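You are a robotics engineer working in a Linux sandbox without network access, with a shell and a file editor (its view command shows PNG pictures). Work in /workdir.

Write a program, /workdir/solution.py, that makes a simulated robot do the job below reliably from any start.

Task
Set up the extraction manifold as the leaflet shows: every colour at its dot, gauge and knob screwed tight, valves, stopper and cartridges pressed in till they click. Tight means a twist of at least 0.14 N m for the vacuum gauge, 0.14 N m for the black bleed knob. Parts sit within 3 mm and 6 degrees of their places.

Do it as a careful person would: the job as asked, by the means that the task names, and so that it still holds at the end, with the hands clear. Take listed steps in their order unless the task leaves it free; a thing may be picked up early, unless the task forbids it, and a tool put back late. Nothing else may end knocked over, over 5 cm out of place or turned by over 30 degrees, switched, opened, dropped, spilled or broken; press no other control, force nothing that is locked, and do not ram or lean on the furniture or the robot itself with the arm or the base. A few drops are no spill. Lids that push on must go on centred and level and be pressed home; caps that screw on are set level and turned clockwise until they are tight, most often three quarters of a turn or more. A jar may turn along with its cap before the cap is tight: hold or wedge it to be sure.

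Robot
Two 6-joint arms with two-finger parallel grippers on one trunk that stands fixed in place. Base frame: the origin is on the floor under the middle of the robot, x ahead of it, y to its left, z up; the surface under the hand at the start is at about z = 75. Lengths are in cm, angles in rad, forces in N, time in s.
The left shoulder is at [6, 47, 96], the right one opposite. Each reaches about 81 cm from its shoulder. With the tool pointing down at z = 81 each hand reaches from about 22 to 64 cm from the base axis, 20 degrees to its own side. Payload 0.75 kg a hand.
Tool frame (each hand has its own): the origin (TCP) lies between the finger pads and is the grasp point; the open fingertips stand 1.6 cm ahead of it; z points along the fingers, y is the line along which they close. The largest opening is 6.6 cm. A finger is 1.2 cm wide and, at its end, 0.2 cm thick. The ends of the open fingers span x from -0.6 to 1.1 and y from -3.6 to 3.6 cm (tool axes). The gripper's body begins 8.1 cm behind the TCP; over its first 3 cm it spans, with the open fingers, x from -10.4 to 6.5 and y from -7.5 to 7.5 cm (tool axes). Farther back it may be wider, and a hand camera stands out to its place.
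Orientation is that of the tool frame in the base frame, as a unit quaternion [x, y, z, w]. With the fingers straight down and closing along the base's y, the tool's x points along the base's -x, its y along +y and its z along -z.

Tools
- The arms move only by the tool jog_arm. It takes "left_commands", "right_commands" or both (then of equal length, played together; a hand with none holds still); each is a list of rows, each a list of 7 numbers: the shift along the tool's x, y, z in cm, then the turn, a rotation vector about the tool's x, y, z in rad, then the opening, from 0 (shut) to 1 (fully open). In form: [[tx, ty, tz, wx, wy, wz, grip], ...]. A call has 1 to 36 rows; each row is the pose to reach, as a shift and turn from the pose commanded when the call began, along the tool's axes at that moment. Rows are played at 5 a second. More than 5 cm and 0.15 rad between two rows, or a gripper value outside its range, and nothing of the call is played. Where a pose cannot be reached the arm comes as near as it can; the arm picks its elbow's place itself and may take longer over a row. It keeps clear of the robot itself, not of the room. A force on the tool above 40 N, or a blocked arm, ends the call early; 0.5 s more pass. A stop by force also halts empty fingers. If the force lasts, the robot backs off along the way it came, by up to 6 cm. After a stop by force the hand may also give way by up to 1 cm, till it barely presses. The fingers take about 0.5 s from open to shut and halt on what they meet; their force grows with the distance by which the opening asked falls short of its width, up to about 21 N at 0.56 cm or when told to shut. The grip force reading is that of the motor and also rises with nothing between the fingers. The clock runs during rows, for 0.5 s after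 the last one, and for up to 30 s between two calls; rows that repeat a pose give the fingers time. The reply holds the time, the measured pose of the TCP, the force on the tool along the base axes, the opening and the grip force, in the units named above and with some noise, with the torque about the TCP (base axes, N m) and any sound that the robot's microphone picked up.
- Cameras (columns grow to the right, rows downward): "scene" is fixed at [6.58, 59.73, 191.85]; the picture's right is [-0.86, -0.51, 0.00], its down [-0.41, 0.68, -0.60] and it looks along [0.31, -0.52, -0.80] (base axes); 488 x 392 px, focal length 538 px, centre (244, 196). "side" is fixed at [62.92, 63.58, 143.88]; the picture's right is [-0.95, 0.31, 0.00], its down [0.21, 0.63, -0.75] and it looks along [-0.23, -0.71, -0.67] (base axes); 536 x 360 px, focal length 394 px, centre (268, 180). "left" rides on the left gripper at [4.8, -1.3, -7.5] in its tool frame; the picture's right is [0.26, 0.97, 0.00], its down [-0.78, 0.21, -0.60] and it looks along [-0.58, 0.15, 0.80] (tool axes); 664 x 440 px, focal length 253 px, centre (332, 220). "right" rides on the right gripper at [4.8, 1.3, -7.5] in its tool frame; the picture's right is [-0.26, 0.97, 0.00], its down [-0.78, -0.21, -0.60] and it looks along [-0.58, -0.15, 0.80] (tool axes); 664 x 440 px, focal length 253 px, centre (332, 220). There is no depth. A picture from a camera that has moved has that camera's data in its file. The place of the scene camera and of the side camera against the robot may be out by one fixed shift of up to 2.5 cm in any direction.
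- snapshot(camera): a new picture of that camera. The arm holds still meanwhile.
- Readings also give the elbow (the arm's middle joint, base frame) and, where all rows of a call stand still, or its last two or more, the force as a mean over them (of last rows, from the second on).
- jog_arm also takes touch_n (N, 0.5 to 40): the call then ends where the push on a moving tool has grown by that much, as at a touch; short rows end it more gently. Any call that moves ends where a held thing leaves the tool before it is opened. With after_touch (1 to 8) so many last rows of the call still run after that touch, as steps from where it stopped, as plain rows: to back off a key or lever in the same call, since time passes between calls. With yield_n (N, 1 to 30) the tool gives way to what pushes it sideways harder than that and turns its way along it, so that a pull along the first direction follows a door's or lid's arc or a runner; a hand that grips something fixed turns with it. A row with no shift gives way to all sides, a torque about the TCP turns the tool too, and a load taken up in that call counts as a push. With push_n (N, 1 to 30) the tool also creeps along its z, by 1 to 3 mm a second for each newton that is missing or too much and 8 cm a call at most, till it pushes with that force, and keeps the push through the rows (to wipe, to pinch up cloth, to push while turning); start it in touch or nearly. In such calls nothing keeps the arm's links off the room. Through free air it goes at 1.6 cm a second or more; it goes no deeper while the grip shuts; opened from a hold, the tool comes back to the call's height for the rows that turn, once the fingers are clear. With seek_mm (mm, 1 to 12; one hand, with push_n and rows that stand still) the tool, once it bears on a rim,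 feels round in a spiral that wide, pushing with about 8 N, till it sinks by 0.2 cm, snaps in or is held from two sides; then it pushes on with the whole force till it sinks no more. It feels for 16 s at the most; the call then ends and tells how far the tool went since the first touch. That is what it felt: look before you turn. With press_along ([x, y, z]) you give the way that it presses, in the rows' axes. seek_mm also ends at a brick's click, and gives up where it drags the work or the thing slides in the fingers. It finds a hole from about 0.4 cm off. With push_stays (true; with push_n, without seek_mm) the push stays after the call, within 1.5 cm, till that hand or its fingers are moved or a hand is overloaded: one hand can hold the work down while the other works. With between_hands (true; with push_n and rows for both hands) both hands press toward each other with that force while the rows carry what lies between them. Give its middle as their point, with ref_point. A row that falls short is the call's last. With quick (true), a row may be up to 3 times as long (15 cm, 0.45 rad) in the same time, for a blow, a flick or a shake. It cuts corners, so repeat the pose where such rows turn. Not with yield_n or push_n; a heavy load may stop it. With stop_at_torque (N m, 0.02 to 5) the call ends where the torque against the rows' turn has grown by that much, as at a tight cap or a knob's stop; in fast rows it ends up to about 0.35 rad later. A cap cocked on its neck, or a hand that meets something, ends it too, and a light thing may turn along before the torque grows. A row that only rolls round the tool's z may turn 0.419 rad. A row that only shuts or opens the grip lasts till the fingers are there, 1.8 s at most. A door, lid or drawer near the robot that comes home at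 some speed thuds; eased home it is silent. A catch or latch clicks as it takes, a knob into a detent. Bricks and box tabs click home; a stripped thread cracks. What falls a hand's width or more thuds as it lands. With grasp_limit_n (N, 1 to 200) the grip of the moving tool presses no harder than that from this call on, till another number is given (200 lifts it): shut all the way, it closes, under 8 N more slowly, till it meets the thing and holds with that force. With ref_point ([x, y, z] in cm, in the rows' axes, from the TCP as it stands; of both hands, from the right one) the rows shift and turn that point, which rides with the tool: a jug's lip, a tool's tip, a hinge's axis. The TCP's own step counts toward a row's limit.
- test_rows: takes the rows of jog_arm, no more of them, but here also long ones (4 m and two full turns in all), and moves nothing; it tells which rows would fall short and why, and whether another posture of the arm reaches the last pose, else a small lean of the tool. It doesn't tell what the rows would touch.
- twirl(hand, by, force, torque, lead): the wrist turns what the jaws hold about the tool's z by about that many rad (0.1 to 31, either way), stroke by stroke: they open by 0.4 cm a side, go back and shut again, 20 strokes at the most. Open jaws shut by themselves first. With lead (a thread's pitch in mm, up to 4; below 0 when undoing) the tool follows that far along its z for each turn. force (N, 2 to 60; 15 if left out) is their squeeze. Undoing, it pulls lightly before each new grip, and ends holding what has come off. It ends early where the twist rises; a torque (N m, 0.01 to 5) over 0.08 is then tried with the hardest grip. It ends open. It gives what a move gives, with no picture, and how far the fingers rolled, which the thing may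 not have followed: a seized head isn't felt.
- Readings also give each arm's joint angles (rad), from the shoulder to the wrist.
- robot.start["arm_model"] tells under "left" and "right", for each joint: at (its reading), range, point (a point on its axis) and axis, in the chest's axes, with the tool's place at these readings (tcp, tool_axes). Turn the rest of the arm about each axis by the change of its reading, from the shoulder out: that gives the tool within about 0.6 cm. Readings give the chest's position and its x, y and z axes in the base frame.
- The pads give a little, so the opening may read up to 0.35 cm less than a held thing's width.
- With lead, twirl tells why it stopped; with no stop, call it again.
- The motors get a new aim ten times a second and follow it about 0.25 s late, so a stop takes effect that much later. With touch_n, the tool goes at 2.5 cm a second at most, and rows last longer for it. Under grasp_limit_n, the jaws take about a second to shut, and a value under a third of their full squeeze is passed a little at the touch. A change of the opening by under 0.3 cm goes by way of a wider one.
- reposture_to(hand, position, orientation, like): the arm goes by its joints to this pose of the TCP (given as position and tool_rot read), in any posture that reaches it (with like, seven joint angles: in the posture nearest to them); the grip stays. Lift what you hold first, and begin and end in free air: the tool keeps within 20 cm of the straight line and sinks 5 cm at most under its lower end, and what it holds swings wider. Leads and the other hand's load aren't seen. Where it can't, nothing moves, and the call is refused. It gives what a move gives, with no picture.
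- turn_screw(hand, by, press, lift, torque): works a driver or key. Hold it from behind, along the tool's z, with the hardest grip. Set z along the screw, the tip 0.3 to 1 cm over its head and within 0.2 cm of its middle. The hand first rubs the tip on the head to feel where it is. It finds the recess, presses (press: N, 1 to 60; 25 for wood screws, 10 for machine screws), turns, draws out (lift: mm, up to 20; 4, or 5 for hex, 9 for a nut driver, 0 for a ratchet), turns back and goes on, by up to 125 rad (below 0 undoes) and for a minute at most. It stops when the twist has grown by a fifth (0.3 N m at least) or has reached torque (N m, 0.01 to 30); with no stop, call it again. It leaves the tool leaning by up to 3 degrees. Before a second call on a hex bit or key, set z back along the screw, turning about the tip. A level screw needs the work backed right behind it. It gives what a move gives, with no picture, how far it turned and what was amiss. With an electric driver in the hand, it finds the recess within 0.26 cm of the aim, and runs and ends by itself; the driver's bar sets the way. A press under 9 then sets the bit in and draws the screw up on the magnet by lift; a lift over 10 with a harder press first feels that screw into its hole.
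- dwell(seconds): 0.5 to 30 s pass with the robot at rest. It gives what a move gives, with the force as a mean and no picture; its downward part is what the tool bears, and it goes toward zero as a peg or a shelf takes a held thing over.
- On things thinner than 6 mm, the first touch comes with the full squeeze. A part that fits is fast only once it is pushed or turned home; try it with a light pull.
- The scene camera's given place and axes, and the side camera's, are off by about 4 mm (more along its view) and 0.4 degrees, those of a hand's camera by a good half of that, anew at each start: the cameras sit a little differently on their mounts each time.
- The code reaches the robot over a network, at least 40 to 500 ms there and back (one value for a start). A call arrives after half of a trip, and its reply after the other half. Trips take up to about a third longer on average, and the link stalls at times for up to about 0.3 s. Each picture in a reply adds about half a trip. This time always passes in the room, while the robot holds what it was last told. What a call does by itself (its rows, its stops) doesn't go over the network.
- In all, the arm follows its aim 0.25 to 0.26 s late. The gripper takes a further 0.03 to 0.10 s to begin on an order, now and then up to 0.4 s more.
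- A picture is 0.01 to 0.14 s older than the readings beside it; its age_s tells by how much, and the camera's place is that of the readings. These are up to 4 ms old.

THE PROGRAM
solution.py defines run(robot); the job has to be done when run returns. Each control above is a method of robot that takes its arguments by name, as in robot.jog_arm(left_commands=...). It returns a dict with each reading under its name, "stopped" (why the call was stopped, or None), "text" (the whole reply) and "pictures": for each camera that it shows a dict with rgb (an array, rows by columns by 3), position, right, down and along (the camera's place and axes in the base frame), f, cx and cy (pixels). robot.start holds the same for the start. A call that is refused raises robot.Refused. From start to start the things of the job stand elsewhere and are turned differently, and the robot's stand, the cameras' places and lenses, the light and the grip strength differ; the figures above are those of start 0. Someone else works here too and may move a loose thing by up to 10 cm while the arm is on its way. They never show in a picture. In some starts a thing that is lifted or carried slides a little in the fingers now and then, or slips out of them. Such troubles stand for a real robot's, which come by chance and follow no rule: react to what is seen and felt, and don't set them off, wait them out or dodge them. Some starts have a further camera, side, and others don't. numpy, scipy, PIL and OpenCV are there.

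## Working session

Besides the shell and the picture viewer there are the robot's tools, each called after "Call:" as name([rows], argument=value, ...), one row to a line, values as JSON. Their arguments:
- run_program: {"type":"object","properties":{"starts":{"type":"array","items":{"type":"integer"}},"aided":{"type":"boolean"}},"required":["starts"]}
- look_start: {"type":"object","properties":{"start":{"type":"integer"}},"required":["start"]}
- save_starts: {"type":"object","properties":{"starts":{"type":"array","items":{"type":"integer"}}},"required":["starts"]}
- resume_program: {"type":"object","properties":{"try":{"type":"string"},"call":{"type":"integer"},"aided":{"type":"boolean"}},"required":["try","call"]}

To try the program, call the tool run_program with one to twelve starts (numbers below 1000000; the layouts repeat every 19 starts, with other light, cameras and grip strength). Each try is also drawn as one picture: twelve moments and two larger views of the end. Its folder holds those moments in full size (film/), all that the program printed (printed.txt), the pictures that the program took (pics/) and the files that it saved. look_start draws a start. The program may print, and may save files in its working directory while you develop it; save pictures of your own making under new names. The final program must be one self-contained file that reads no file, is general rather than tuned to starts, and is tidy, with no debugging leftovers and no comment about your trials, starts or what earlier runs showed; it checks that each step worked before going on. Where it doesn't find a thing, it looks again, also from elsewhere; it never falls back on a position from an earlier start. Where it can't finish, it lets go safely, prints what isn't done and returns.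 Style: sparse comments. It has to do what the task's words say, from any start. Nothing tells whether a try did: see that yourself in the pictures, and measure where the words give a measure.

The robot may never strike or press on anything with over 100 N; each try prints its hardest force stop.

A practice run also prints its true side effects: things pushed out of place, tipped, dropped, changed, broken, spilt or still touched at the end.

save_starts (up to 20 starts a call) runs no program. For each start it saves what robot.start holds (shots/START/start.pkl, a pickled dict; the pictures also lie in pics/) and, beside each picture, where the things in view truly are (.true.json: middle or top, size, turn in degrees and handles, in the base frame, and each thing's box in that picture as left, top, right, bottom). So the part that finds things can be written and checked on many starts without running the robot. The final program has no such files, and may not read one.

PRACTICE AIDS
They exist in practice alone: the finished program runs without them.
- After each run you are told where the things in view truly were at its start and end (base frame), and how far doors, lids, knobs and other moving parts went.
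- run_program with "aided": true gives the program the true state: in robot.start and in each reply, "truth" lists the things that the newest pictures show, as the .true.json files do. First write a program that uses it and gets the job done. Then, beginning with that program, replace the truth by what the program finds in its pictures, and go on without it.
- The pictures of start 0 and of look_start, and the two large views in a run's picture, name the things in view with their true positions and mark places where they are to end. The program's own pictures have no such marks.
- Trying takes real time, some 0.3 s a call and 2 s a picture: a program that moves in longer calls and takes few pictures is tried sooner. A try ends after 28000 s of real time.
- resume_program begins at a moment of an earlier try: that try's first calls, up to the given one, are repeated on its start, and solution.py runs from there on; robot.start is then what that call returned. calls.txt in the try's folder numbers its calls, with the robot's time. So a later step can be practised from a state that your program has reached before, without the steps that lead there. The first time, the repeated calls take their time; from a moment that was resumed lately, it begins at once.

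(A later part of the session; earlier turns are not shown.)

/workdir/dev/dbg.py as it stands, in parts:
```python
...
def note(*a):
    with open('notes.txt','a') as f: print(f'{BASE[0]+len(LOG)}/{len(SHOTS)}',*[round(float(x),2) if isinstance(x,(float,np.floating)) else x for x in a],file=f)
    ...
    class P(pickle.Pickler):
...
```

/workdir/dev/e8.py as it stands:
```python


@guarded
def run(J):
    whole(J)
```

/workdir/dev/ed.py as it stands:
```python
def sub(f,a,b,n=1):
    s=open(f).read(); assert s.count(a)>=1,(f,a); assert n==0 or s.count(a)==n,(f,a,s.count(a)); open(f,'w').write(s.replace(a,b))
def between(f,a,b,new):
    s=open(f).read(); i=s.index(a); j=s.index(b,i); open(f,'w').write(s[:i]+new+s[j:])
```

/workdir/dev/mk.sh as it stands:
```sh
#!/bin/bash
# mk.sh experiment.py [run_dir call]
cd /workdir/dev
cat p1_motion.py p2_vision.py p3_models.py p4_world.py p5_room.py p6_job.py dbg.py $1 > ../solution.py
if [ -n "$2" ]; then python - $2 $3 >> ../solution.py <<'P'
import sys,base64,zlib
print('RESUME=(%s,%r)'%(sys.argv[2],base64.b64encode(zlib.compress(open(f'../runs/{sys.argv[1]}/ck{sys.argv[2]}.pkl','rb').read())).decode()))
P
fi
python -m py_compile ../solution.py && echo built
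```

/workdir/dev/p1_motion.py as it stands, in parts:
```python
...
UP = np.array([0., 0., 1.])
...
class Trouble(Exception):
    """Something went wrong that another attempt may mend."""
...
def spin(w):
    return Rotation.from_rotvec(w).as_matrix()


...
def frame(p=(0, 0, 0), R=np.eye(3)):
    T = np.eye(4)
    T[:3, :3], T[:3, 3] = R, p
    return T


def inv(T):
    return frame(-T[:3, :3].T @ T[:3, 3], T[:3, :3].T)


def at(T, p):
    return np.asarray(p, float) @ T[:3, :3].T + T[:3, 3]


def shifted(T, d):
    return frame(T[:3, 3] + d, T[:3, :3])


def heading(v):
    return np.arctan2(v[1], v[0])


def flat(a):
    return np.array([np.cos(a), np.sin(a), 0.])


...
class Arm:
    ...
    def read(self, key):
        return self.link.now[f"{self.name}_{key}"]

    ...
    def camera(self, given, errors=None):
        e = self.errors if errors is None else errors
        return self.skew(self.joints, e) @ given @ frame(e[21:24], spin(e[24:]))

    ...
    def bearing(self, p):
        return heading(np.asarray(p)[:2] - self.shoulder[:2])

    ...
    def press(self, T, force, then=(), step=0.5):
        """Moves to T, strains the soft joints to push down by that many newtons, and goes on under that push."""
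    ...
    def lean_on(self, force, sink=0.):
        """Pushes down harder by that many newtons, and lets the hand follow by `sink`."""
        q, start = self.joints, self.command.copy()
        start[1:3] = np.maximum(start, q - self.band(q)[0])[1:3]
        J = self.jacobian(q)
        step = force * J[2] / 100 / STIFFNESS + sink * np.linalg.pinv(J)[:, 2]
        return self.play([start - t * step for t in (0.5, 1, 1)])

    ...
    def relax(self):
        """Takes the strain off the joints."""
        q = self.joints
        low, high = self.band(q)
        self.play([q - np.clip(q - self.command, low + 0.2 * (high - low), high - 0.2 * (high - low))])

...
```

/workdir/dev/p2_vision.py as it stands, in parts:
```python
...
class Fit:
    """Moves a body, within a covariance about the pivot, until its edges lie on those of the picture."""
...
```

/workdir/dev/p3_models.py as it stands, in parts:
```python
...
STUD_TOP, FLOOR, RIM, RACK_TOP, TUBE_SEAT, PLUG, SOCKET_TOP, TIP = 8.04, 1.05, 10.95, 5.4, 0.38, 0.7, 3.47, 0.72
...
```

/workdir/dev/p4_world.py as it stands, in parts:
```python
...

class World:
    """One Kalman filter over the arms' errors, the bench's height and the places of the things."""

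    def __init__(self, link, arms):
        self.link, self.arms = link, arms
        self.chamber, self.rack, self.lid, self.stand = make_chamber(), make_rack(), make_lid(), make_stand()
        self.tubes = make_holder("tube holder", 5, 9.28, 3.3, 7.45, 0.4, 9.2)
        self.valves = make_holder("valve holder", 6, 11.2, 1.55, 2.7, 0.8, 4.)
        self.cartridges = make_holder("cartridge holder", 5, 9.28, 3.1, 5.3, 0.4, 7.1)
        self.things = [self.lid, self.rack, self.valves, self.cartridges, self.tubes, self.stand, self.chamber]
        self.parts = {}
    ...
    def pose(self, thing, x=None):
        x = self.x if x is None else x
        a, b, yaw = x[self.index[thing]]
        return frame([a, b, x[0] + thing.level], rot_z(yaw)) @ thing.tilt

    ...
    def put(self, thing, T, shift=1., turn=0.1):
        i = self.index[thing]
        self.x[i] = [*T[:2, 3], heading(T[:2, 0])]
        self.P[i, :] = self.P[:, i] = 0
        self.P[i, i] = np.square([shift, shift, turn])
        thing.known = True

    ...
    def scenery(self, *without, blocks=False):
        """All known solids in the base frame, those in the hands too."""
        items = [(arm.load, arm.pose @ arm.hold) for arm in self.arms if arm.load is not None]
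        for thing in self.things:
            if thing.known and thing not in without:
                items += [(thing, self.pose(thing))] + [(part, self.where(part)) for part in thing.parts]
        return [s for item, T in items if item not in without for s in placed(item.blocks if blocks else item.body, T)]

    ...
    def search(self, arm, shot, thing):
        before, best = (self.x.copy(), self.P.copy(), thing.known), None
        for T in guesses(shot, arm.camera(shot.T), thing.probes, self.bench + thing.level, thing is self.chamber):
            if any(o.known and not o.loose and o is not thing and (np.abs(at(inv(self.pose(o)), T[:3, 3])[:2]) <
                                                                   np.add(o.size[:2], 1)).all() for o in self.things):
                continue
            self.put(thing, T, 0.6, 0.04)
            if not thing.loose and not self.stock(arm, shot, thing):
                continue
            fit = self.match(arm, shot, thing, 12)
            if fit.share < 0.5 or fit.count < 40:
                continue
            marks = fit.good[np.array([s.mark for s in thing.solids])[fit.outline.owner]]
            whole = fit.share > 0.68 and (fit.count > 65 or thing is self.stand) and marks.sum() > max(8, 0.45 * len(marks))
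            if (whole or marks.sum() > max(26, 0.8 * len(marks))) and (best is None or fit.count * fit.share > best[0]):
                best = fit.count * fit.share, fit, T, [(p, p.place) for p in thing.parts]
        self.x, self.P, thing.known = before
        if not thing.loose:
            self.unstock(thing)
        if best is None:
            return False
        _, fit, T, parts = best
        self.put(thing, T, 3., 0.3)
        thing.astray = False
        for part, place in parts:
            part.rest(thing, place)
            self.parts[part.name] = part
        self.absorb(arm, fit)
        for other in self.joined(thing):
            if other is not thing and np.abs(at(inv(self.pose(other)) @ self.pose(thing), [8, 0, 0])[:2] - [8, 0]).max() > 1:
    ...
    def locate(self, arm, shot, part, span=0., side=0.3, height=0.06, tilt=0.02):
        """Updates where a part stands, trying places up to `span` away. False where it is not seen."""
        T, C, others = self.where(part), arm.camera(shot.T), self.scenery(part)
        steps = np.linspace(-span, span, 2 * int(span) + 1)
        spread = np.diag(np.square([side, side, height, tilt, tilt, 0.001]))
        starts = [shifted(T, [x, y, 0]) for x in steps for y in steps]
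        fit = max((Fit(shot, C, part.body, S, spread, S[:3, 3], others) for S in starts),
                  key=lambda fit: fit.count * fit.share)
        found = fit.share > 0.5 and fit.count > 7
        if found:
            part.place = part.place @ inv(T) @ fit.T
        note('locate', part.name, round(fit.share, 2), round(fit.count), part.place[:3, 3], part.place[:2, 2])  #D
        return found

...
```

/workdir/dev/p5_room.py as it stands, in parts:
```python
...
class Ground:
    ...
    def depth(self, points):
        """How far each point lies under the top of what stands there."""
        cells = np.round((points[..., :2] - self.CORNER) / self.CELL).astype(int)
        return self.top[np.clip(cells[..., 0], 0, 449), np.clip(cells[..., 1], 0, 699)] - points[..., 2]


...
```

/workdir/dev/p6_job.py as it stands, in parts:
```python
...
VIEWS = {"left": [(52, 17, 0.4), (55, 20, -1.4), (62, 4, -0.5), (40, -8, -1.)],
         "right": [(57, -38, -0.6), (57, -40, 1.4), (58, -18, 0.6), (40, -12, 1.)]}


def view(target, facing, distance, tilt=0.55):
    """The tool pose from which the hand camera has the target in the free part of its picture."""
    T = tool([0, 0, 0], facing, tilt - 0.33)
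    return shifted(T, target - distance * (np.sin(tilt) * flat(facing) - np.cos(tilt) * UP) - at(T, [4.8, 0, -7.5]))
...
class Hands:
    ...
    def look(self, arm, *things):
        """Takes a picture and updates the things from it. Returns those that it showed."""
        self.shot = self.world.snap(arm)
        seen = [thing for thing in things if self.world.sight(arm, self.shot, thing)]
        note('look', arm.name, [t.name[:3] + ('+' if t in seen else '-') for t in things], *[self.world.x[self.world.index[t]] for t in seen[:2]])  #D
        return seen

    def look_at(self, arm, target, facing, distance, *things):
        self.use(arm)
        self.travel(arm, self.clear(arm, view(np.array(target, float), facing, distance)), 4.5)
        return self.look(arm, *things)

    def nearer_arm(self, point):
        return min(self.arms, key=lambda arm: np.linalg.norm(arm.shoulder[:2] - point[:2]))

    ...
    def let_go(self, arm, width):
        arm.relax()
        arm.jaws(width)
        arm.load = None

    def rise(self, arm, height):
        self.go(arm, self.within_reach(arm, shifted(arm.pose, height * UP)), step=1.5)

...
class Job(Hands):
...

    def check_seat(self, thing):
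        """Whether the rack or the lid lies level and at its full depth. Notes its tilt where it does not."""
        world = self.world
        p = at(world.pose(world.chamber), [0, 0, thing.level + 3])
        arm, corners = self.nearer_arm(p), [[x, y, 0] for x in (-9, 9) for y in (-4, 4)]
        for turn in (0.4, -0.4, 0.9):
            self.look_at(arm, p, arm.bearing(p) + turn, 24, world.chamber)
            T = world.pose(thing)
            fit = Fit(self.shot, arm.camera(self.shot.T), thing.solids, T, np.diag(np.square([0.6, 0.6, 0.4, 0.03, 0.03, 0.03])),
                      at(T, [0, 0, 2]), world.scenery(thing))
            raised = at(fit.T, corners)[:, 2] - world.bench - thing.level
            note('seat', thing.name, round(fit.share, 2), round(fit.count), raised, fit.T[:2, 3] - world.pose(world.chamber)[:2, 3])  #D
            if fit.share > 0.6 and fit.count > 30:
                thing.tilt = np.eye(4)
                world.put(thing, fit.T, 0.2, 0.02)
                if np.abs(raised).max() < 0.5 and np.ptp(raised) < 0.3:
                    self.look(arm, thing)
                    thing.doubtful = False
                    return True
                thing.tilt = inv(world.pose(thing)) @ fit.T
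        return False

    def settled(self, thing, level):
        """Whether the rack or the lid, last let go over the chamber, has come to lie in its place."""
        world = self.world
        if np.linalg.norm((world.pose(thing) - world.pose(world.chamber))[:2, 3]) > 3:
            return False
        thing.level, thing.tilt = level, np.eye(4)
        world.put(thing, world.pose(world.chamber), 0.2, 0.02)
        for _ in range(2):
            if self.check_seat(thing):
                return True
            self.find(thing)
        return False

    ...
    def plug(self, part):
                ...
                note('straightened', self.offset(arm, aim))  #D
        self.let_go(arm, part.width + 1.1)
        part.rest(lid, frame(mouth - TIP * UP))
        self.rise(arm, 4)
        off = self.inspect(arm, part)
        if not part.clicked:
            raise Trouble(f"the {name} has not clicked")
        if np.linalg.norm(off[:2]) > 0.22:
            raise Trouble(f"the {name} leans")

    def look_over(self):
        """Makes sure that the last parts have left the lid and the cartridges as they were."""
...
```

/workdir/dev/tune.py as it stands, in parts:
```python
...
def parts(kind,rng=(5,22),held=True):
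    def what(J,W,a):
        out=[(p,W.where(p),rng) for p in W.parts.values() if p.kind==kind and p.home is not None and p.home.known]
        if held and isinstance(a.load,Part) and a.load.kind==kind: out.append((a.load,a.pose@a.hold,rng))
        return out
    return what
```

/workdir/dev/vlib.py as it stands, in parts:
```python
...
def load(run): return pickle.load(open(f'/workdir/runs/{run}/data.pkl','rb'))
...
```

```bash
cd /workdir/dev; cat p1_motion.py
```

```text
"""Sets up the extraction manifold: knob and gauge, rack, tubes, lid, valves and stopper, cartridges."""
import copy
import itertools
import re

import cv2
import numpy as np
from scipy.optimize import linear_sum_assignment
from scipy.spatial.transform import Rotation

UP = np.array([0., 0., 1.])
UPPER, BEND, FORE, HAND = np.hypot(30, 5.955), np.arctan2(5.955, 30), 30., 20.
ROLL_LIMIT = 2.95
FULL_OPEN = 6.6
STIFFNESS = np.array([43., 265., 227., 10.4, 37., 10.4])
# What sets a hand off from its readings: joint offsets, passing joint errors, sag, shoulder place, camera mount.
ERROR_SPREAD = np.repeat([0.02, 0.05, 0.0008, 0.002, 0.008, 0.2, 0.004, 0.25, 0.005], [3, 3, 3, 3, 3, 3, 3, 3, 3])


class Trouble(Exception):
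    """Something went wrong that another attempt may mend."""


class Impasse(Trouble):
    """Another attempt is of no use."""


# ---------------------------------------------------------------- geometry

def unit(v):
    return v / np.linalg.norm(v, axis=-1, keepdims=True)


def wrap(a):
    return (a + np.pi) % (2 * np.pi) - np.pi


def spin(w):
    return Rotation.from_rotvec(w).as_matrix()


def unspin(R):
    return Rotation.from_matrix(R).as_rotvec()


def rot_y(a):
    c, s = np.cos(a), np.sin(a)
    return np.array([[c, 0, s], [0, 1, 0], [-s, 0, c]])


def rot_z(a):
    c, s = np.cos(a), np.sin(a)
    return np.array([[c, -s, 0], [s, c, 0], [0, 0, 1]])


def frame(p=(0, 0, 0), R=np.eye(3)):
    T = np.eye(4)
    T[:3, :3], T[:3, 3] = R, p
    return T


def inv(T):
    return frame(-T[:3, :3].T @ T[:3, 3], T[:3, :3].T)


def at(T, p):
    return np.asarray(p, float) @ T[:3, :3].T + T[:3, 3]


def shifted(T, d):
    return frame(T[:3, 3] + d, T[:3, :3])


def heading(v):
    return np.arctan2(v[1], v[0])


def flat(a):
    return np.array([np.cos(a), np.sin(a), 0.])


def tool(p, facing, lean=0.):
    """Tool pose with level jaws; the fingers lean from straight down toward the heading `facing`."""
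    return frame(p, rot_z(facing) @ rot_y(-lean) @ np.diag([-1., 1., -1.]))


def pinch(p, facing, lean=0., across=0.27):
    """The same, with the middle of the pads at p."""
    T = tool([0, 0, 0], facing, lean)
    return shifted(T, p - at(T, [across, 0, 0.9]))


def nudged(T, x, pivot):
    """T shifted by x[:3] and turned by x[3:] about the pivot, all along base axes."""
    R = spin(x[3:])
    return frame(pivot + x[:3] + R @ (T[:3, 3] - pivot), R @ T[:3, :3])


def nudge(A, B, pivot):
    """The shift and turn about the pivot that take A to B."""
    D = B @ inv(A)
    return np.r_[at(D, pivot) - pivot, unspin(D[:3, :3])]


def gap(A, B):
    """How far two poses are apart, with a turn counted at 8 cm from its axis."""
    return np.linalg.norm(nudge(A, B, A[:3, 3]) * [1, 1, 1, 8, 8, 8])


def blend(A, B, t):
    return frame(A[:3, 3] + t * (B[:3, 3] - A[:3, 3]), A[:3, :3] @ spin(t * unspin(A[:3, :3].T @ B[:3, :3])))


# ---------------------------------------------------------------- arms

class Arm:
    """Moves one arm by its readings and leads each joint's command across its friction band."""

    def __init__(self, link, name):
        self.link, self.name = link, name
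        start = link.robot.start
        model = start["arm_model"][name]
        self.shoulder = np.round(start["chest position"], 1) + model["point"][1]
        self.sense = np.sign(model["axis"][0][2])
        self.signs = np.array([self.sense, 1, 1, self.sense, 1, self.sense])
        self.grip, self.load, self.hold = 1., None, np.eye(4)
        self.errors = np.zeros(len(ERROR_SPREAD))
        self.trim = np.zeros((2, 6))
        self.way = np.zeros(6)
        self.command, self.unsure = self.joints, True

    def read(self, key):
        return self.link.now[f"{self.name}_{key}"]

    @property
    def joints(self):
        return np.delete(self.read("joint angles"), 2) * self.signs

    @property
    def reading(self):
        by_joints = self.forward(self.joints)
        by_pose = frame(self.read("position"), Rotation.from_quat(self.read("tool_rot")).as_matrix())
        return frame(self.read("position"), blend(by_joints, by_pose, 0.5)[:3, :3])

    @property
    def pose(self):
        return self.skew(self.joints) @ self.reading

    def skew(self, q, errors=None):
        """The motion that takes the hand from where it is read to where it is."""
        e = self.errors if errors is None else errors
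        hand, fore = 0.24 * np.sin(q[1] + q[2] + q[4]), 0.6 * np.sin(q[1] + q[2])
        sag = np.array([0, e[12] * (0.6 * np.sin(q[1] + BEND) + fore + hand), e[13] * (fore + hand), 0, e[14] * 4 * hand, 0])
        return nudged(self.forward(q + e[:6] + e[6:12] + sag), e[15:21], self.shoulder) @ inv(self.forward(q))

    def camera(self, given, errors=None):
        e = self.errors if errors is None else errors
        return self.skew(self.joints, e) @ given @ frame(e[21:24], spin(e[24:]))

    def solve(self, T, roll=0., least_bend=0.3):
        """Joint readings at which the hand truly is at T, or None."""
        q = self.inverse(T, roll, BEND)
        q = self.joints if q is None else q
        for _ in range(2):
            q = self.inverse(inv(self.skew(q)) @ T, roll, least_bend)
            if q is None:
                break
        return q

    def forward(self, q):
        R = rot_z(q[0]) @ rot_y(q[1])
        p = self.shoulder + R @ [UPPER * np.sin(BEND), 0, UPPER * np.cos(BEND)]
        R = R @ rot_y(q[2])
        p = p + R[:, 2] * FORE
        R = R @ rot_z(q[3]) @ rot_y(q[4]) @ rot_z(q[5])
        return frame(p + R[:, 2] * HAND, R)

    def inverse(self, T, roll=0., least_bend=0.42):
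        w = T[:3, 3] - T[:3, 2] * HAND - self.shoulder
        d = np.linalg.norm(w)
        bend = (d * d - UPPER ** 2 - FORE ** 2) / (2 * UPPER * FORE)
        if not -0.9 < bend < np.cos(least_bend - BEND):
            return None
        q0, q2 = heading(w), np.arccos(bend) + BEND
        q1 = np.arctan2(np.hypot(w[0], w[1]), w[2]) - np.arccos((UPPER ** 2 + d * d - FORE ** 2) / (2 * UPPER * d)) - BEND
        M = (rot_z(q0) @ rot_y(q1 + q2)).T @ T[:3, :3]
        q5 = roll + wrap(np.arctan2(M[2, 1], -M[2, 0]) - roll)
        return np.array([q0, q1, q2, np.arctan2(M[1, 2], M[0, 2]), np.arccos(np.clip(M[2, 2], -1, 1)), q5])

    def reaches(self, T, least_bend=0.55):
        q = self.solve(T, 0., least_bend)
        return q is not None and abs(q[3]) < 1.2 and 0.25 < q[4] < 2.1 and abs(q[5]) < ROLL_LIMIT - 0.1

    def bearing(self, p):
        return heading(np.asarray(p)[:2] - self.shoulder[:2])

    def band(self, q):
        """Joint minus command when the joint has last moved up (row 0) or down (row 1)."""
        out = UPPER * np.sin(q[1] + BEND) + FORE * np.sin(q[1] + q[2])
        return 1e-3 * np.array([[-3, 3, -3, -3, -5, -6], [3, out, 16, 3, 6, 6]]) + self.trim

    def track(self, poses, step=3., turn=0.12):
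        """Joint values along straight lines from here through the poses."""
        here, q, out = self.pose, self.joints, []
        for T in poses:
            span = max(np.linalg.norm(T[:3, 3] - here[:3, 3]) / step,
                       np.linalg.norm(unspin(here[:3, :3].T @ T[:3, :3])) / turn)
            n = max(1, int(np.ceil(span - 1e-6)))
            for k in range(1, n + 1):
                q = self.solve(blend(here, T, k / n), q[5])
                if q is None or abs(q[5]) > ROLL_LIMIT + 0.05:
                    raise Trouble(f"the {self.name} arm cannot reach {np.round(T[:3, 3], 1)}")
                out.append(q)
            here = T
        return out

    def lead(self, path):
        """Commands that make the joints follow the path."""
        q = self.inverse(self.reading, self.joints[5], BEND)
        q = self.joints if q is None else q
        lag, way, anchor, out = q - self.command, self.way.copy(), q.copy(), []
        for target in path:
            moved = np.abs(target - anchor) > [6e-4, 2.5e-3, 1.5e-3, 1e-3, 1e-3, 4e-3]
            way = np.where(moved, np.sign(target - anchor), way)
            low, high = self.band(target)
            short = np.abs(target - q) < 0.02
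            edge = np.where(way > 0, np.where(short, np.minimum(lag, low), low),
                            np.where(short, np.maximum(lag, high), high))
            lag = np.where(moved, edge, lag)
            anchor = np.where(moved, target, anchor)
            out.append(anchor - lag)
        return out, way

    def rows(self, commands):
        back, last, out = inv(self.forward(self.command)), np.eye(4), []
        for q in commands:
            D = back @ self.forward(q)
            rolls_only = np.allclose(D[:3, 2:], np.eye(4)[:3, 2:], atol=1e-9)
            span = max(np.linalg.norm(D[:3, 3] - last[:3, 3]) / 4.9,
                       np.linalg.norm(unspin(last[:3, :3].T @ D[:3, :3])) / (0.41 if rolls_only else 0.145))
            n = max(1, int(np.ceil(span)))
            for k in range(1, n + 1):
                M = blend(last, D, k / n)
                out.append([*M[:3, 3].tolist(), *unspin(M[:3, :3]).tolist(), self.grip])
            last = D
        return out

    def send(self, rows, **options):
        """Returns why the call was stopped, or None."""
        stopped = self.link.call("jog_arm", **{f"{self.name}_commands": rows}, **options)["stopped"]
        if stopped:
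            self.command, self.unsure = self.joints - np.clip(0, *self.band(self.joints)), True
        return stopped

    def play(self, commands, **options):
        """Sends joint commands as they are."""
        rows, self.command = self.rows(commands), commands[-1]
        return self.send(rows, **options)

    def follow(self, path):
        while path:
            n, before = min(len(path), 30), self.joints
            while True:
                commands, way = self.lead(path[:n])
                if len(self.rows(commands)) <= 36 and abs(path[n - 1][5] - before[5]) < 2.6:
                    break
                n -= 1
            stopped = self.play(commands)
            if stopped:
                return stopped
            self.way = way
            self.learn(np.vstack([before, *path[:n]]))
            path = path[n:]
        return None

    def learn(self, path):
        q, side = self.joints, (self.way < 0).astype(int)
        slid = (path[-1] - path[max(0, len(path) - 5)]) * self.way > 0.008
        miss = q - self.command - self.band(q)[side, np.arange(6)]
        self.trim[side, np.arange(6)] += 0.3 * np.clip(miss, -0.01, 0.01) * slid * (not self.unsure)
        self.trim = np.clip(self.trim, -0.012, 0.012)

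    def move(self, *poses, step=3.):
        return self.follow(self.track(poses, step))

    def jacobian(self, q):
        T = self.forward(q)
        return np.stack([nudge(T, self.forward(q + 1e-5 * e), T[:3, 3]) * 1e5 for e in np.eye(6)], 1)

    def press(self, T, force, then=(), step=0.5):
        """Moves to T, strains the soft joints to push down by that many newtons, and goes on under that push."""
        n = len(self.track([T], step))
        commands, self.way = self.lead(self.track([T, *then], step))
        rising = np.linspace(0, force, int(force / 4) + 2)[1:]
        forces = np.r_[np.zeros(n), rising, np.full(len(commands) - n + 1, force)]
        commands = commands[:n] + commands[n - 1:n] * len(rising) + commands[n:] + commands[-1:]
        return self.play([q - f * self.jacobian(q)[2] / 100 / STIFFNESS for q, f in zip(commands, forces)])

    def lean_on(self, force, sink=0.):
        """Pushes down harder by that many newtons, and lets the hand follow by `sink`."""
        q, start = self.joints, self.command.copy()
        start[1:3] = np.maximum(start, q - self.band(q)[0])[1:3]
        J = self.jacobian(q)
        step = force * J[2] / 100 / STIFFNESS + sink * np.linalg.pinv(J)[:, 2]
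        return self.play([start - t * step for t in (0.5, 1, 1)])

    def roll(self, to, step=0.4, **options):
        """Turns the last joint alone."""
        commands = np.linspace(self.command, np.r_[self.command[:5], to], int(abs(to - self.command[5]) / step) + 2)[1:]
        for part in np.array_split(commands, int(abs(to - self.command[5]) / 2.9) + 1):
            stopped = self.play(part, **options)
            if stopped:
                return stopped
        return None

    def jaws(self, *widths, limit=200):
        grips = np.clip(np.divide(widths, FULL_OPEN), 0, 1).tolist()
        self.grip = grips[-1]
        self.send([[0] * 6 + [grip] for grip in grips], grasp_limit_n=limit)
        return self.read("opening")

    def relax(self):
        """Takes the strain off the joints."""
        q = self.joints
        low, high = self.band(q)
        self.play([q - np.clip(q - self.command, low + 0.2 * (high - low), high - 0.2 * (high - low))])

    def reposture(self, q):
        """Commands a posture outright. Rows only add to the command, and a stop or a grip leaves it in doubt."""
        T = self.forward(q)
        self.link.call("reposture_to", hand=self.name, position=T[:3, 3].tolist(),
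                       orientation=Rotation.from_matrix(T[:3, :3]).as_quat().tolist(),
                       like=np.insert(q * self.signs, 2, 0.).tolist())
        self.command, self.unsure = q, False


class Link:
    """The robot and its newest readings."""

    def __init__(self, robot):
        self.robot, self.now, self.clicks = robot, robot.start, 0

    def listen(self, reply):
        self.clicks += bool(re.search(r"heard:.*(snap|click)", reply["text"]))
        return reply

    def call(self, name, **options):
        self.now = self.listen(getattr(self.robot, name)(**options))
        return self.now

    def picture(self, camera):
        return self.listen(self.robot.snapshot(camera=camera))["pictures"][camera]
```

```bash
cd /workdir/dev; python - <<'E'
from ed import *
f='p6_job.py'
between(f,'    def check_seat(self, thing):','    def settled(self',"""    def check_seat(self, thing):
        \"\"\"Whether the rack or the lid lies level and at its full depth. Notes its tilt where it does not.\"\"\"
        world = self.world
        p = at(world.pose(world.chamber), [0, 0, thing.level + 3])
        arm, corners = self.nearer_arm(p), [[x, y, 0] for x in (-9, 9) for y in (-4, 4)]
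        starts = [np.eye(4)] + ON_THE_RIM * (thing is world.lid)
        for turn in (0.4, -0.4, 0.9):
            self.look_at(arm, p, arm.bearing(p) + turn, 28, world.chamber)
            thing.tilt = np.eye(4)
            T, C, others = world.pose(thing), arm.camera(self.shot.T), world.scenery(thing)
            fit = best(Fit(self.shot, C, thing.solids, T @ S, SEAT_SPREAD, at(T, [0, 0, 2]), others) for S in starts)
            raised = at(fit.T, corners)[:, 2] - world.bench - thing.level
            note('seat', thing.name, round(fit.share, 2), round(fit.count), raised, fit.T[:2, 3] - world.pose(world.chamber)[:2, 3])  #D
            if fit.share > 0.55 and fit.count > 30:
                world.put(thing, fit.T, 0.2, 0.02)
                if raised.max() < 0.4:
                    self.look(arm, thing)
                    thing.doubtful = False
                    return True
                thing.tilt = inv(world.pose(thing)) @ fit.T
        return False

""")
sub(f,'''         "right": [(57, -38, -0.6), (57, -40, 1.4), (58, -18, 0.6), (40, -12, 1.)]}
''','''         "right": [(57, -38, -0.6), (57, -40, 1.4), (58, -18, 0.6), (40, -12, 1.)]}
# How the lid lies when one side of its plug rides on the chamber's rim.
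ON_THE_RIM = [frame([0.6 * u, 0.6 * v, PLUG / 2], spin([v * PLUG / 9.4, -u * PLUG / 22, 0]))
              for u, v in ((1, 0), (-1, 0), (0, 1), (0, -1))]
SEAT_SPREAD = np.diag(np.square([0.4, 0.4, 0.15, 0.012, 0.012, 0.02]))
''')
sub(f,'''            raise Trouble(f"the {name} leans")
''','''            raise Trouble(f"the {name} leans")
        part.place = frame(mouth - TIP * UP)
''')
f='p4_world.py'
sub(f,'''        fit = max((Fit(shot, C, part.body, S, spread, S[:3, 3], others) for S in starts),
                  key=lambda fit: fit.count * fit.share)
''','''        fit = best(Fit(shot, C, part.body, S, spread, S[:3, 3], others) for S in starts)
''')
sub(f,'''

class World:''','''

def best(fits):
    return max(fits, key=lambda fit: fit.count * fit.share)


class World:''')
sub(f,"before, best = (self.x.copy(), self.P.copy(), thing.known), None","before, found = (self.x.copy(), self.P.copy(), thing.known), None")
sub(f,"(best is None or fit.count * fit.share > best[0]):\n                best = ","(found is None or fit.count * fit.share > found[0]):\n                found = ")
sub(f,"        if best is None:\n            return False\n        _, fit, T, parts = best","        if found is None:\n            return False\n        _, fit, T, parts = found")
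E
grep -n "best" p*.py; ./mk.sh e8.py 029_start132 802; tail -30 ../runs/029_start132/notes.txt
```

```text
p2_vision.py:253:    def best_mix(self, shot, uv, modes, widest):
p2_vision.py:254:        """How much of each mode, a motion in the picture by one sigma, makes the outline fit best."""
p2_vision.py:293:        x = root @ line.best_mix(shot, uv, J @ root, widest)
p4_world.py:9:def best(fits):
p4_world.py:174:        fit = best(Fit(shot, C, part.body, S, spread, S[:3, 3], others) for S in starts)
p5_room.py:102:    beam, best = [(0., 0., world.x[world.index[thing]], [])], None
p5_room.py:123:                    elif best is None or node[0] < best[0]:
p5_room.py:124:                        best = node
p5_room.py:127:            if node[1] < (best[0] - 5 if best else 500):
p5_room.py:130:    if best is None or best[0] > 500:
p5_room.py:132:    grip, way = best[3][0][0], []
p5_room.py:133:    plan_drag.best = best  #D
p5_room.py:134:    for other, states in best[3]:
p6_job.py:208:            note('drag', thing.name, grip.arm.name, grip.T[:3, 3], grip.facing, grip.lean, grip.motion, way[0], way[-1], plan_drag.best[0], len(plan_drag.best[3]))  #D
p6_job.py:225:    def best_hold(self, arm, part, P, lean, rise, ground):
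p6_job.py:226:        """The cost and facing of the best way to hold a part that stands at P."""
p6_job.py:243:            (a, here), (b, there) = (self.best_hold(arm, part, P, lean, r, ground) for P, r in ((world.where(part), rise), (goal, headroom)))
p6_job.py:548:            fit = best(Fit(self.shot, C, thing.solids, T @ S, SEAT_SPREAD, at(T, [0, 0, 2]), others) for S in starts)
built
795/207 close 1.58 1.44 33.0
796/208 look right []
796/208 in hand 1 0.63 36 [ 0.02 -0.02 -0.38  0.04  0.07  0.  ]
797/208 straightened [ 0.04 -0.13 -0.53]
798/208 straightened [ 0.04  0.05 -0.55]
802/209 look right ['lid-']
802/209 locate red cartridge 0.85 42 [-8.02  0.01  5.49] [0.01 0.02]
802/209 inspect [0.02 0.13 0.29]
802/209 == checkpoint 802 pressing the red cartridge in t=1131.1
802/209 ## 22 checking the manifold
804/209 resync [0.01 0.01 0.04 0.   0.   0.  ]
806/210 look right ['cha-']
806/210 seat lid 0.59 66 [0.23 0.19 0.31] [0.26 0.31 0.2  0.26]
807/211 look right ['lid-']
808/212 look right ['lid-']
808/212 locate purple cartridge 0.66 17 [ 4.81 -0.01  5.37] [ 0.04 -0.01]
808/212 inspect [ 0.2  -0.08  0.21]
809/213 look right ['lid-']
809/213 locate blue cartridge 0.95 31 [1.61 0.01 5.47] [0.02 0.01]
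809/213 inspect [0.11 0.05 0.25]
810/214 look right ['lid-']
810/214 locate green cartridge 0.95 44 [-1.59  0.    5.59] [ 0.01 -0.01]
810/214 inspect [ 0.08 -0.03  0.37]
811/215 look right ['lid+'] [25.49 -1.96  1.46]
811/215 locate yellow cartridge 0.69 35 [-4.79 -0.    5.51] [0.03 0.  ]
811/215 inspect [0.14 0.01 0.35]
812/216 look right ['lid+'] [25.47 -1.99  1.46]
812/216 locate red cartridge 0.96 53 [-8.05  0.01  5.81] [0.   0.03]
812/216 inspect [-0.04  0.16  0.32]
812/216 == checkpoint 812 checking the manifold t=1135.6
```

```bash
cd /workdir/dev; sed -i 's/def best(fits)/def best_fit(fits)/; s/fit = best(Fit/fit = best_fit(Fit/' p4_world.py p6_job.py; ./mk.sh e8.py 029_start132 802
```

```text
built
```

Call:
resume_program(try="029_start132", call=802)

```text
start 132: the program ran to its end; ended at 1190 s after 36 calls; force stops 0; side effects: none; picture: runs/032_start132/film.png
truly, at the start (base frame, cm): glass vacuum chamber middle [41.0, -8.3, 80.5], turned 83.0 degrees; white tube rack middle [61.4, -14.0, 79.3], turned 89.0 degrees; manifold lid middle [64.0, 13.5, 76.7], turned -89.0 degrees; red banded collection tube middle [60.8, 28.5, 79.8], turned -90.0 degrees; yellow banded collection tube middle [49.4, 28.5, 79.8], turned -90.0 degrees; green banded collection tube middle [64.6, 28.5, 79.8], turned -90.0 degrees; blue banded collection tube middle [53.2, 28.5, 79.8], turned -90.0 degrees; purple banded collection tube middle [57.0, 28.5, 79.8], turned -90.0 degrees; red flow valve middle [51.8, -33.0, 77.4], turned -90.0 degrees; red banded sorbent cartridge middle [65.1, -40.5, 78.8], turned -90.0 degrees; yellow flow valve middle [63.2, -33.0, 77.4], turned -90.0 degrees; yellow banded sorbent cartridge middle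 [57.5, -40.5, 78.8], turned -90.0 degrees; green flow valve middle [48.0, -33.0, 77.4], turned -90.0 degrees; green banded sorbent cartridge middle [53.7, -40.5, 78.8], turned -90.0 degrees; blue flow valve middle [67.0, -33.0, 77.4], turned -90.0 degrees; blue banded sorbent cartridge middle [61.3, -40.5, 78.8], turned -90.0 degrees
truly, at the end (base frame, cm): glass vacuum chamber middle [25.6, -2.0, 80.5], turned 83.0 degrees; white tube rack middle [25.6, -2.4, 80.3], turned 83.0 degrees; manifold lid middle [25.6, -2.4, 87.0], turned 83.0 degrees; red flow valve middle [24.7, -10.3, 89.6], turned -41.0 degrees; red banded sorbent cartridge middle [24.6, -10.3, 93.9], turned -33.0 degrees; yellow flow valve middle [25.1, -7.2, 89.6], turned -39.0 degrees; yellow banded sorbent cartridge middle [25.0, -7.2, 93.8], turned -33.0 degrees; green flow valve middle [25.4, -4.0, 89.6], turned -43.0 degrees; green banded sorbent cartridge middle [25.5, -4.0, 93.8], turned -33.0 degrees; blue flow valve middle [25.8, -0.8, 89.6], turned -36.0 degrees; blue banded sorbent cartridge middle [25.8, -0.8, 93.8], turned -31.0 degrees; purple flow valve middle [26.2, 2.4, 89.7], turned -38.0 degrees; purple banded sorbent cartridge middle [26.2, 2.3, 93.9], turned -35.0 degrees; black port stopper middle [26.6, 5.6, 89.3], turned -36.0 degrees; vacuum gauge middle [27.5, 13.9, 83.8], turned -11.0 degrees; black bleed knob middle [23.7, -18.0, 83.5], turned -62.0 degrees
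```

```bash
cd /workdir/dev; cat ../runs/032_start132/notes.txt; cat ../runs/032_start132/printed.txt
```

```text
802/0 ## 22 checking the manifold
804/0 resync [0.01 0.01 0.04 0.   0.   0.  ]
806/1 look right ['cha-']
806/1 seat lid 0.68 144 [0.53 0.53 0.25 0.25] [ 0.06 -0.29]
808/2 look right ['cha-']
808/2 seat lid 0.63 141 [0.52 0.54 0.07 0.09] [ 0.03 -0.31]
810/3 look right ['cha-']
810/3 seat lid 0.71 218 [0.39 0.4  0.23 0.25] [ 0.01 -0.15]
812/4 look right ['lid+', 'rac-', 'cha-'] [25.39 -2.15  1.46]
813/4 pick stopper 1.2 0.0 -1.71 -1.71
816/5 look left ['lid+'] [25.46 -2.21  1.46]
816/5 locate stopper 1.0 15 [8.04 0.06 2.71] [0. 0.]
818/6 look left ['lid+'] [25.45 -2.17  1.46]
818/6 locate stopper 1.0 19 [8.01 0.04 2.71] [0.01 0.01]
819/6 at [ 0.11  0.11 -0.01]
820/6 close 1.4 1.25 33.2
821/7 look left []
821/7 in hand 0 1.0 14 [-0.08 -0.02  0.02  0.   -0.01  0.  ]
822/7 >> jog_arm heard: pop
827/7 resync [ 0.06 -0.16  0.48 -0.01 -0.    0.  ]
830/8 look right ['cha-']
830/8 seat lid 0.69 145 [-0.14 -0.15  0.2   0.19] [0.18 0.26]
831/9 look right ['lid+'] [25.5  -1.88  1.47]
832/10 look right ['lid+'] [25.48 -1.92  1.47]
832/10 locate purple cartridge 0.94 17 [ 4.8  -0.01  5.16] [ 0.01 -0.02]
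832/10 inspect [ 0.05 -0.08  0.  ]
833/11 look right ['lid+'] [25.46 -1.93  1.47]
833/11 locate blue cartridge 0.83 25 [1.6  0.   5.24] [-0.    0.01]
833/11 inspect [-0.    0.04  0.02]
834/12 look right ['lid+'] [25.48 -1.93  1.47]
834/12 locate green cartridge 0.86 24 [-1.6  -0.01  5.25] [ 0.   -0.01]
834/12 inspect [ 0.01 -0.05  0.03]
835/13 look right ['lid+'] [25.47 -1.92  1.47]
835/13 locate yellow cartridge 0.74 23 [-4.8  -0.01  5.17] [ 0.01 -0.  ]
835/13 inspect [ 0.05 -0.02  0.02]
836/14 look right ['lid+'] [25.48 -1.92  1.46]
836/14 locate red cartridge 0.9 32 [-7.97  0.01  5.42] [-0.02  0.03]
836/14 inspect [-0.05  0.13 -0.07]
836/14 == checkpoint 836 checking the manifold t=1181.0
```

```bash
cd /workdir/runs; grep -h "heard" */notes.txt | sed 's/.*heard/heard/' | sort | uniq -c; grep -B3 -A2 "pop" 029_start132/notes.txt | head -40; grep -l "pop" */notes.txt
```

```text
      1 heard: pop
    418 heard: snap
     11 heard: snap | stops so far: 1
      1 heard: thud
      1 heard: thud | stopped in row 10 (right hand): the held thing left the tool; the commanded pose is now the measured one
032_start132/notes.txt
```

```bash
cd /workdir/dev; cat lg.py; python lg.py 032_start132 left 14 28; cat ../runs/032_start132/calls.txt | tail -22; ls ../runs/032_start132 ../runs/032_start132/film
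```

```text
import pickle,sys,numpy as np
np.set_printoptions(linewidth=200,suppress=True,precision=2)
run,arm,a,b=sys.argv[1],sys.argv[2],int(sys.argv[3]),int(sys.argv[4]); base=int(sys.argv[5]) if len(sys.argv)>5 else 0
L=pickle.load(open(f'../runs/{run}/data.pkl','rb'))['log']
for k in range(a,b+1):
    l=L[k-1-base]; r=l['r']
    if l['name']=='snapshot': print(k,'snap'); continue
    rows=l['o'].get(arm+'_commands',[[0]*7])
    print(k,r['clock'],len(rows),np.array(rows[-1]),np.array(r[arm+'_position']),'F',np.array(r[arm+'_force']),'op',r[arm+'_opening'],r[arm+'_grip_force'],(r['stopped'] or '')[:50])
14 snap
15 1159.0 3 [ 0.64  0.34  6.82  0.    0.   -0.02  0.41] [25.43  4.18 94.49] F [ 0.9 -2.6  4.6] op 2.72 0.0 
16 snap
17 1160.7 3 [ 0.34  0.23  3.15 -0.    0.   -0.01  0.41] [25.7   4.3  91.34] F [0.7 0.2 4. ] op 2.72 0.2 
18 1161.9 2 [0. 0. 0. 0. 0. 0. 0.] [25.68  4.38 91.05] F [-0.1 -0.7  5.1] op 1.25 33.2 
19 snap
20 1164.8 10 [ 1.2   0.38 -1.24 -0.02 -0.02 -0.    0.  ] [25.74  4.97 90.98] F [  6.5 -21.2  -0.9] op 1.25 33.0 
21 1165.6 1 [-0.67 -0.35 -0.05 -0.   -0.01  0.01  0.  ] [25.73  4.94 91.  ] F [  7.6 -14.3  -2.2] op 1.25 33.6 
22 1166.6 1 [0.   0.   0.   0.   0.   0.   0.38] [25.71  4.97 90.99] F [  5.8 -11.9  -1.1] op 2.55 0.0 
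23 1167.8 3 [-0.65  0.02 -4.74 -0.01 -0.02  0.01  0.38] [25.66  4.93 95.11] F [ 0.1 -0.8 -6. ] op 2.55 0.0 
24 1168.9 2 [-0.42 -0.11 -4.46  0.   -0.    0.01  0.38] [25.49  5.06 99.56] F [ 0.3 -1.  -6.6] op 2.55 0.1 
25 1169.7 1 [0 0 0 0 0 0 0] [ 25.55   4.9  100.05] F [-1.6  1.5 -6. ] op 2.55 0.1 
26 1175.8 27 [35.35 -0.46 -7.75 -0.1   0.01 -1.51  0.38] [ 30.6   40.65 104.3 ] F [ 8.6 -2.6  4.2] op 2.55 0.1 
27 1181.0 1 [0 0 0 0 0 0 0] [ 30.57  40.7  104.24] F [ 6.9 -2.3  2.2] op 2.55 0.1 
28 snap
817 1159.0 s jog_arm
818 1159.1 s snapshot
819 1160.7 s jog_arm
820 1161.9 s jog_arm
821 1162.0 s snapshot
822 1164.8 s jog_arm
823 1165.6 s jog_arm
824 1166.6 s jog_arm
825 1167.8 s jog_arm
826 1168.9 s jog_arm
827 1169.7 s reposture_to
828 1175.8 s jog_arm
829 1181.0 s jog_arm
830 1181.2 s snapshot
831 1182.2 s snapshot
832 1182.5 s snapshot
833 1182.9 s snapshot
834 1183.3 s snapshot
835 1183.7 s snapshot
836 1184.0 s snapshot
837 1185.5 s jog_arm
838 1190.0 s jog_arm
../runs/032_start132:
calls.txt
ck836.pkl
data.pkl
film
film.png
notes.txt
pics
printed.txt
solution.py

../runs/032_start132/film:
00_1131s.png
01_1131s.png
02_1131s.png
03_1131s.png
04_1131s.png
05_1131s.png
06_1190s.png
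07_1190s.png
08_1190s.png
09_1190s.png
10_1190s.png
11_1190s.png
```

```bash
cd /workdir/dev; cat > e9.py <<'E'


@guarded
def run(J):
    arm=J.left
    arm.link.now=arm.link.robot.start
    arm.relax()
    for f in (5,3,3,3):
        arm.lean_on(f,0.1); note('lean',arm.read('position'),arm.read('force'))
    arm.relax()
E
python - <<'E'
import pickle
D=pickle.load(open('/workdir/runs/032_start132/data.pkl','rb'))
print([ (s['n'],s['cam']) for s in D['shots']])
open('/workdir/runs/032_start132/ck821.pkl','wb').write([s for s in D['shots'] if s['n']==821][0]['state'])
E
cat > e9.py <<'E'


@guarded
def run(J):
    arm=J.left; world=J.world; lid=world.lid; part=world.parts['stopper']
    downhill = flat(heading(world.pose(lid)[:2, 2])); note(downhill)
    T = shifted(arm.pose, (world.bench + lid.level + 2.75 - (arm.pose @ arm.hold)[2, 3]) * UP)
    arm.press(arm.pose, 2, [shifted(T, 1.2 * downhill)], 0.2)
    arm.relax()
    for f in (5,3,3,3):
        arm.lean_on(f,0.1); note('lean',arm.read('position'),arm.read('force'))
    arm.relax()
    J.let_go(arm,2.6); J.rise(arm,4)
E
./mk.sh e9.py 032_start132 821
```

```text
[(806, 'right'), (808, 'right'), (810, 'right'), (812, 'right'), (816, 'left'), (818, 'left'), (821, 'left'), (830, 'right'), (831, 'right'), (832, 'right'), (833, 'right'), (834, 'right'), (835, 'right'), (836, 'right')]
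built
```

Call:
resume_program(try="032_start132", call=821)

```text
start 132: the program ran to its end; ended at 1174 s after 10 calls; force stops 0; side effects: none; picture: runs/033_start132/film.png
truly, at the start (base frame, cm): glass vacuum chamber middle [41.0, -8.3, 80.5], turned 83.0 degrees; white tube rack middle [61.4, -14.0, 79.3], turned 89.0 degrees; manifold lid middle [64.0, 13.5, 76.7], turned -89.0 degrees; red banded collection tube middle [60.8, 28.5, 79.8], turned -90.0 degrees; yellow banded collection tube middle [49.4, 28.5, 79.8], turned -90.0 degrees; green banded collection tube middle [64.6, 28.5, 79.8], turned -90.0 degrees; blue banded collection tube middle [53.2, 28.5, 79.8], turned -90.0 degrees; purple banded collection tube middle [57.0, 28.5, 79.8], turned -90.0 degrees; red flow valve middle [51.8, -33.0, 77.4], turned -90.0 degrees; red banded sorbent cartridge middle [65.1, -40.5, 78.8], turned -90.0 degrees; yellow flow valve middle [63.2, -33.0, 77.4], turned -90.0 degrees; yellow banded sorbent cartridge middle [57.5, -40.5, 78.8], turned -90.0 degrees; green flow valve middle [48.0, -33.0, 77.4], turned -90.0 degrees; green banded sorbent cartridge middle [53.7, -40.5, 78.8], turned -90.0 degrees; blue flow valve middle [67.0, -33.0, 77.4], turned -90.0 degrees; blue banded sorbent cartridge middle [61.3, -40.5, 78.8], turned -90.0 degrees
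truly, at the end (base frame, cm): glass vacuum chamber middle [25.6, -2.0, 80.5], turned 83.0 degrees; white tube rack middle [25.6, -2.4, 80.3], turned 83.0 degrees; manifold lid middle [25.6, -2.4, 87.0], turned 83.0 degrees; red flow valve middle [24.6, -10.3, 89.6], turned -41.0 degrees; red banded sorbent cartridge middle [24.5, -10.3, 93.9], turned -33.0 degrees; yellow flow valve middle [25.0, -7.1, 89.6], turned -39.0 degrees; yellow banded sorbent cartridge middle [25.0, -7.2, 93.8], turned -33.0 degrees; green flow valve middle [25.4, -4.0, 89.6], turned -43.0 degrees; green banded sorbent cartridge middle [25.4, -4.0, 93.8], turned -33.0 degrees; blue flow valve middle [25.7, -0.8, 89.6], turned -36.0 degrees; blue banded sorbent cartridge middle [25.7, -0.8, 93.8], turned -31.0 degrees; purple flow valve middle [26.1, 2.4, 89.7], turned -38.0 degrees; purple banded sorbent cartridge middle [26.2, 2.3, 93.9], turned -35.0 degrees; black port stopper middle [26.5, 5.6, 89.3], turned -38.0 degrees; vacuum gauge middle [27.5, 13.9, 83.8], turned -11.0 degrees; black bleed knob middle [23.7, -18.0, 83.5], turned -62.0 degrees
```

```bash
cd /workdir/dev; cat ../runs/033_start132/notes.txt; cat ../runs/033_start132/printed.txt
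```

```text
821/0 [0.34 0.94 0.  ]
822/0 >> jog_arm heard: pop
824/0 >> jog_arm heard: snap
824/0 lean [25.69, 4.92, 90.93] [1.0, -4.4, 7.1]
825/0 lean [25.71, 4.87, 90.92] [2.8, -7.3, 13.6]
826/0 lean [25.71, 4.88, 90.91] [2.3, -6.7, 16.7]
827/0 lean [25.7, 4.89, 90.87] [4.4, -13.4, 22.2]
```

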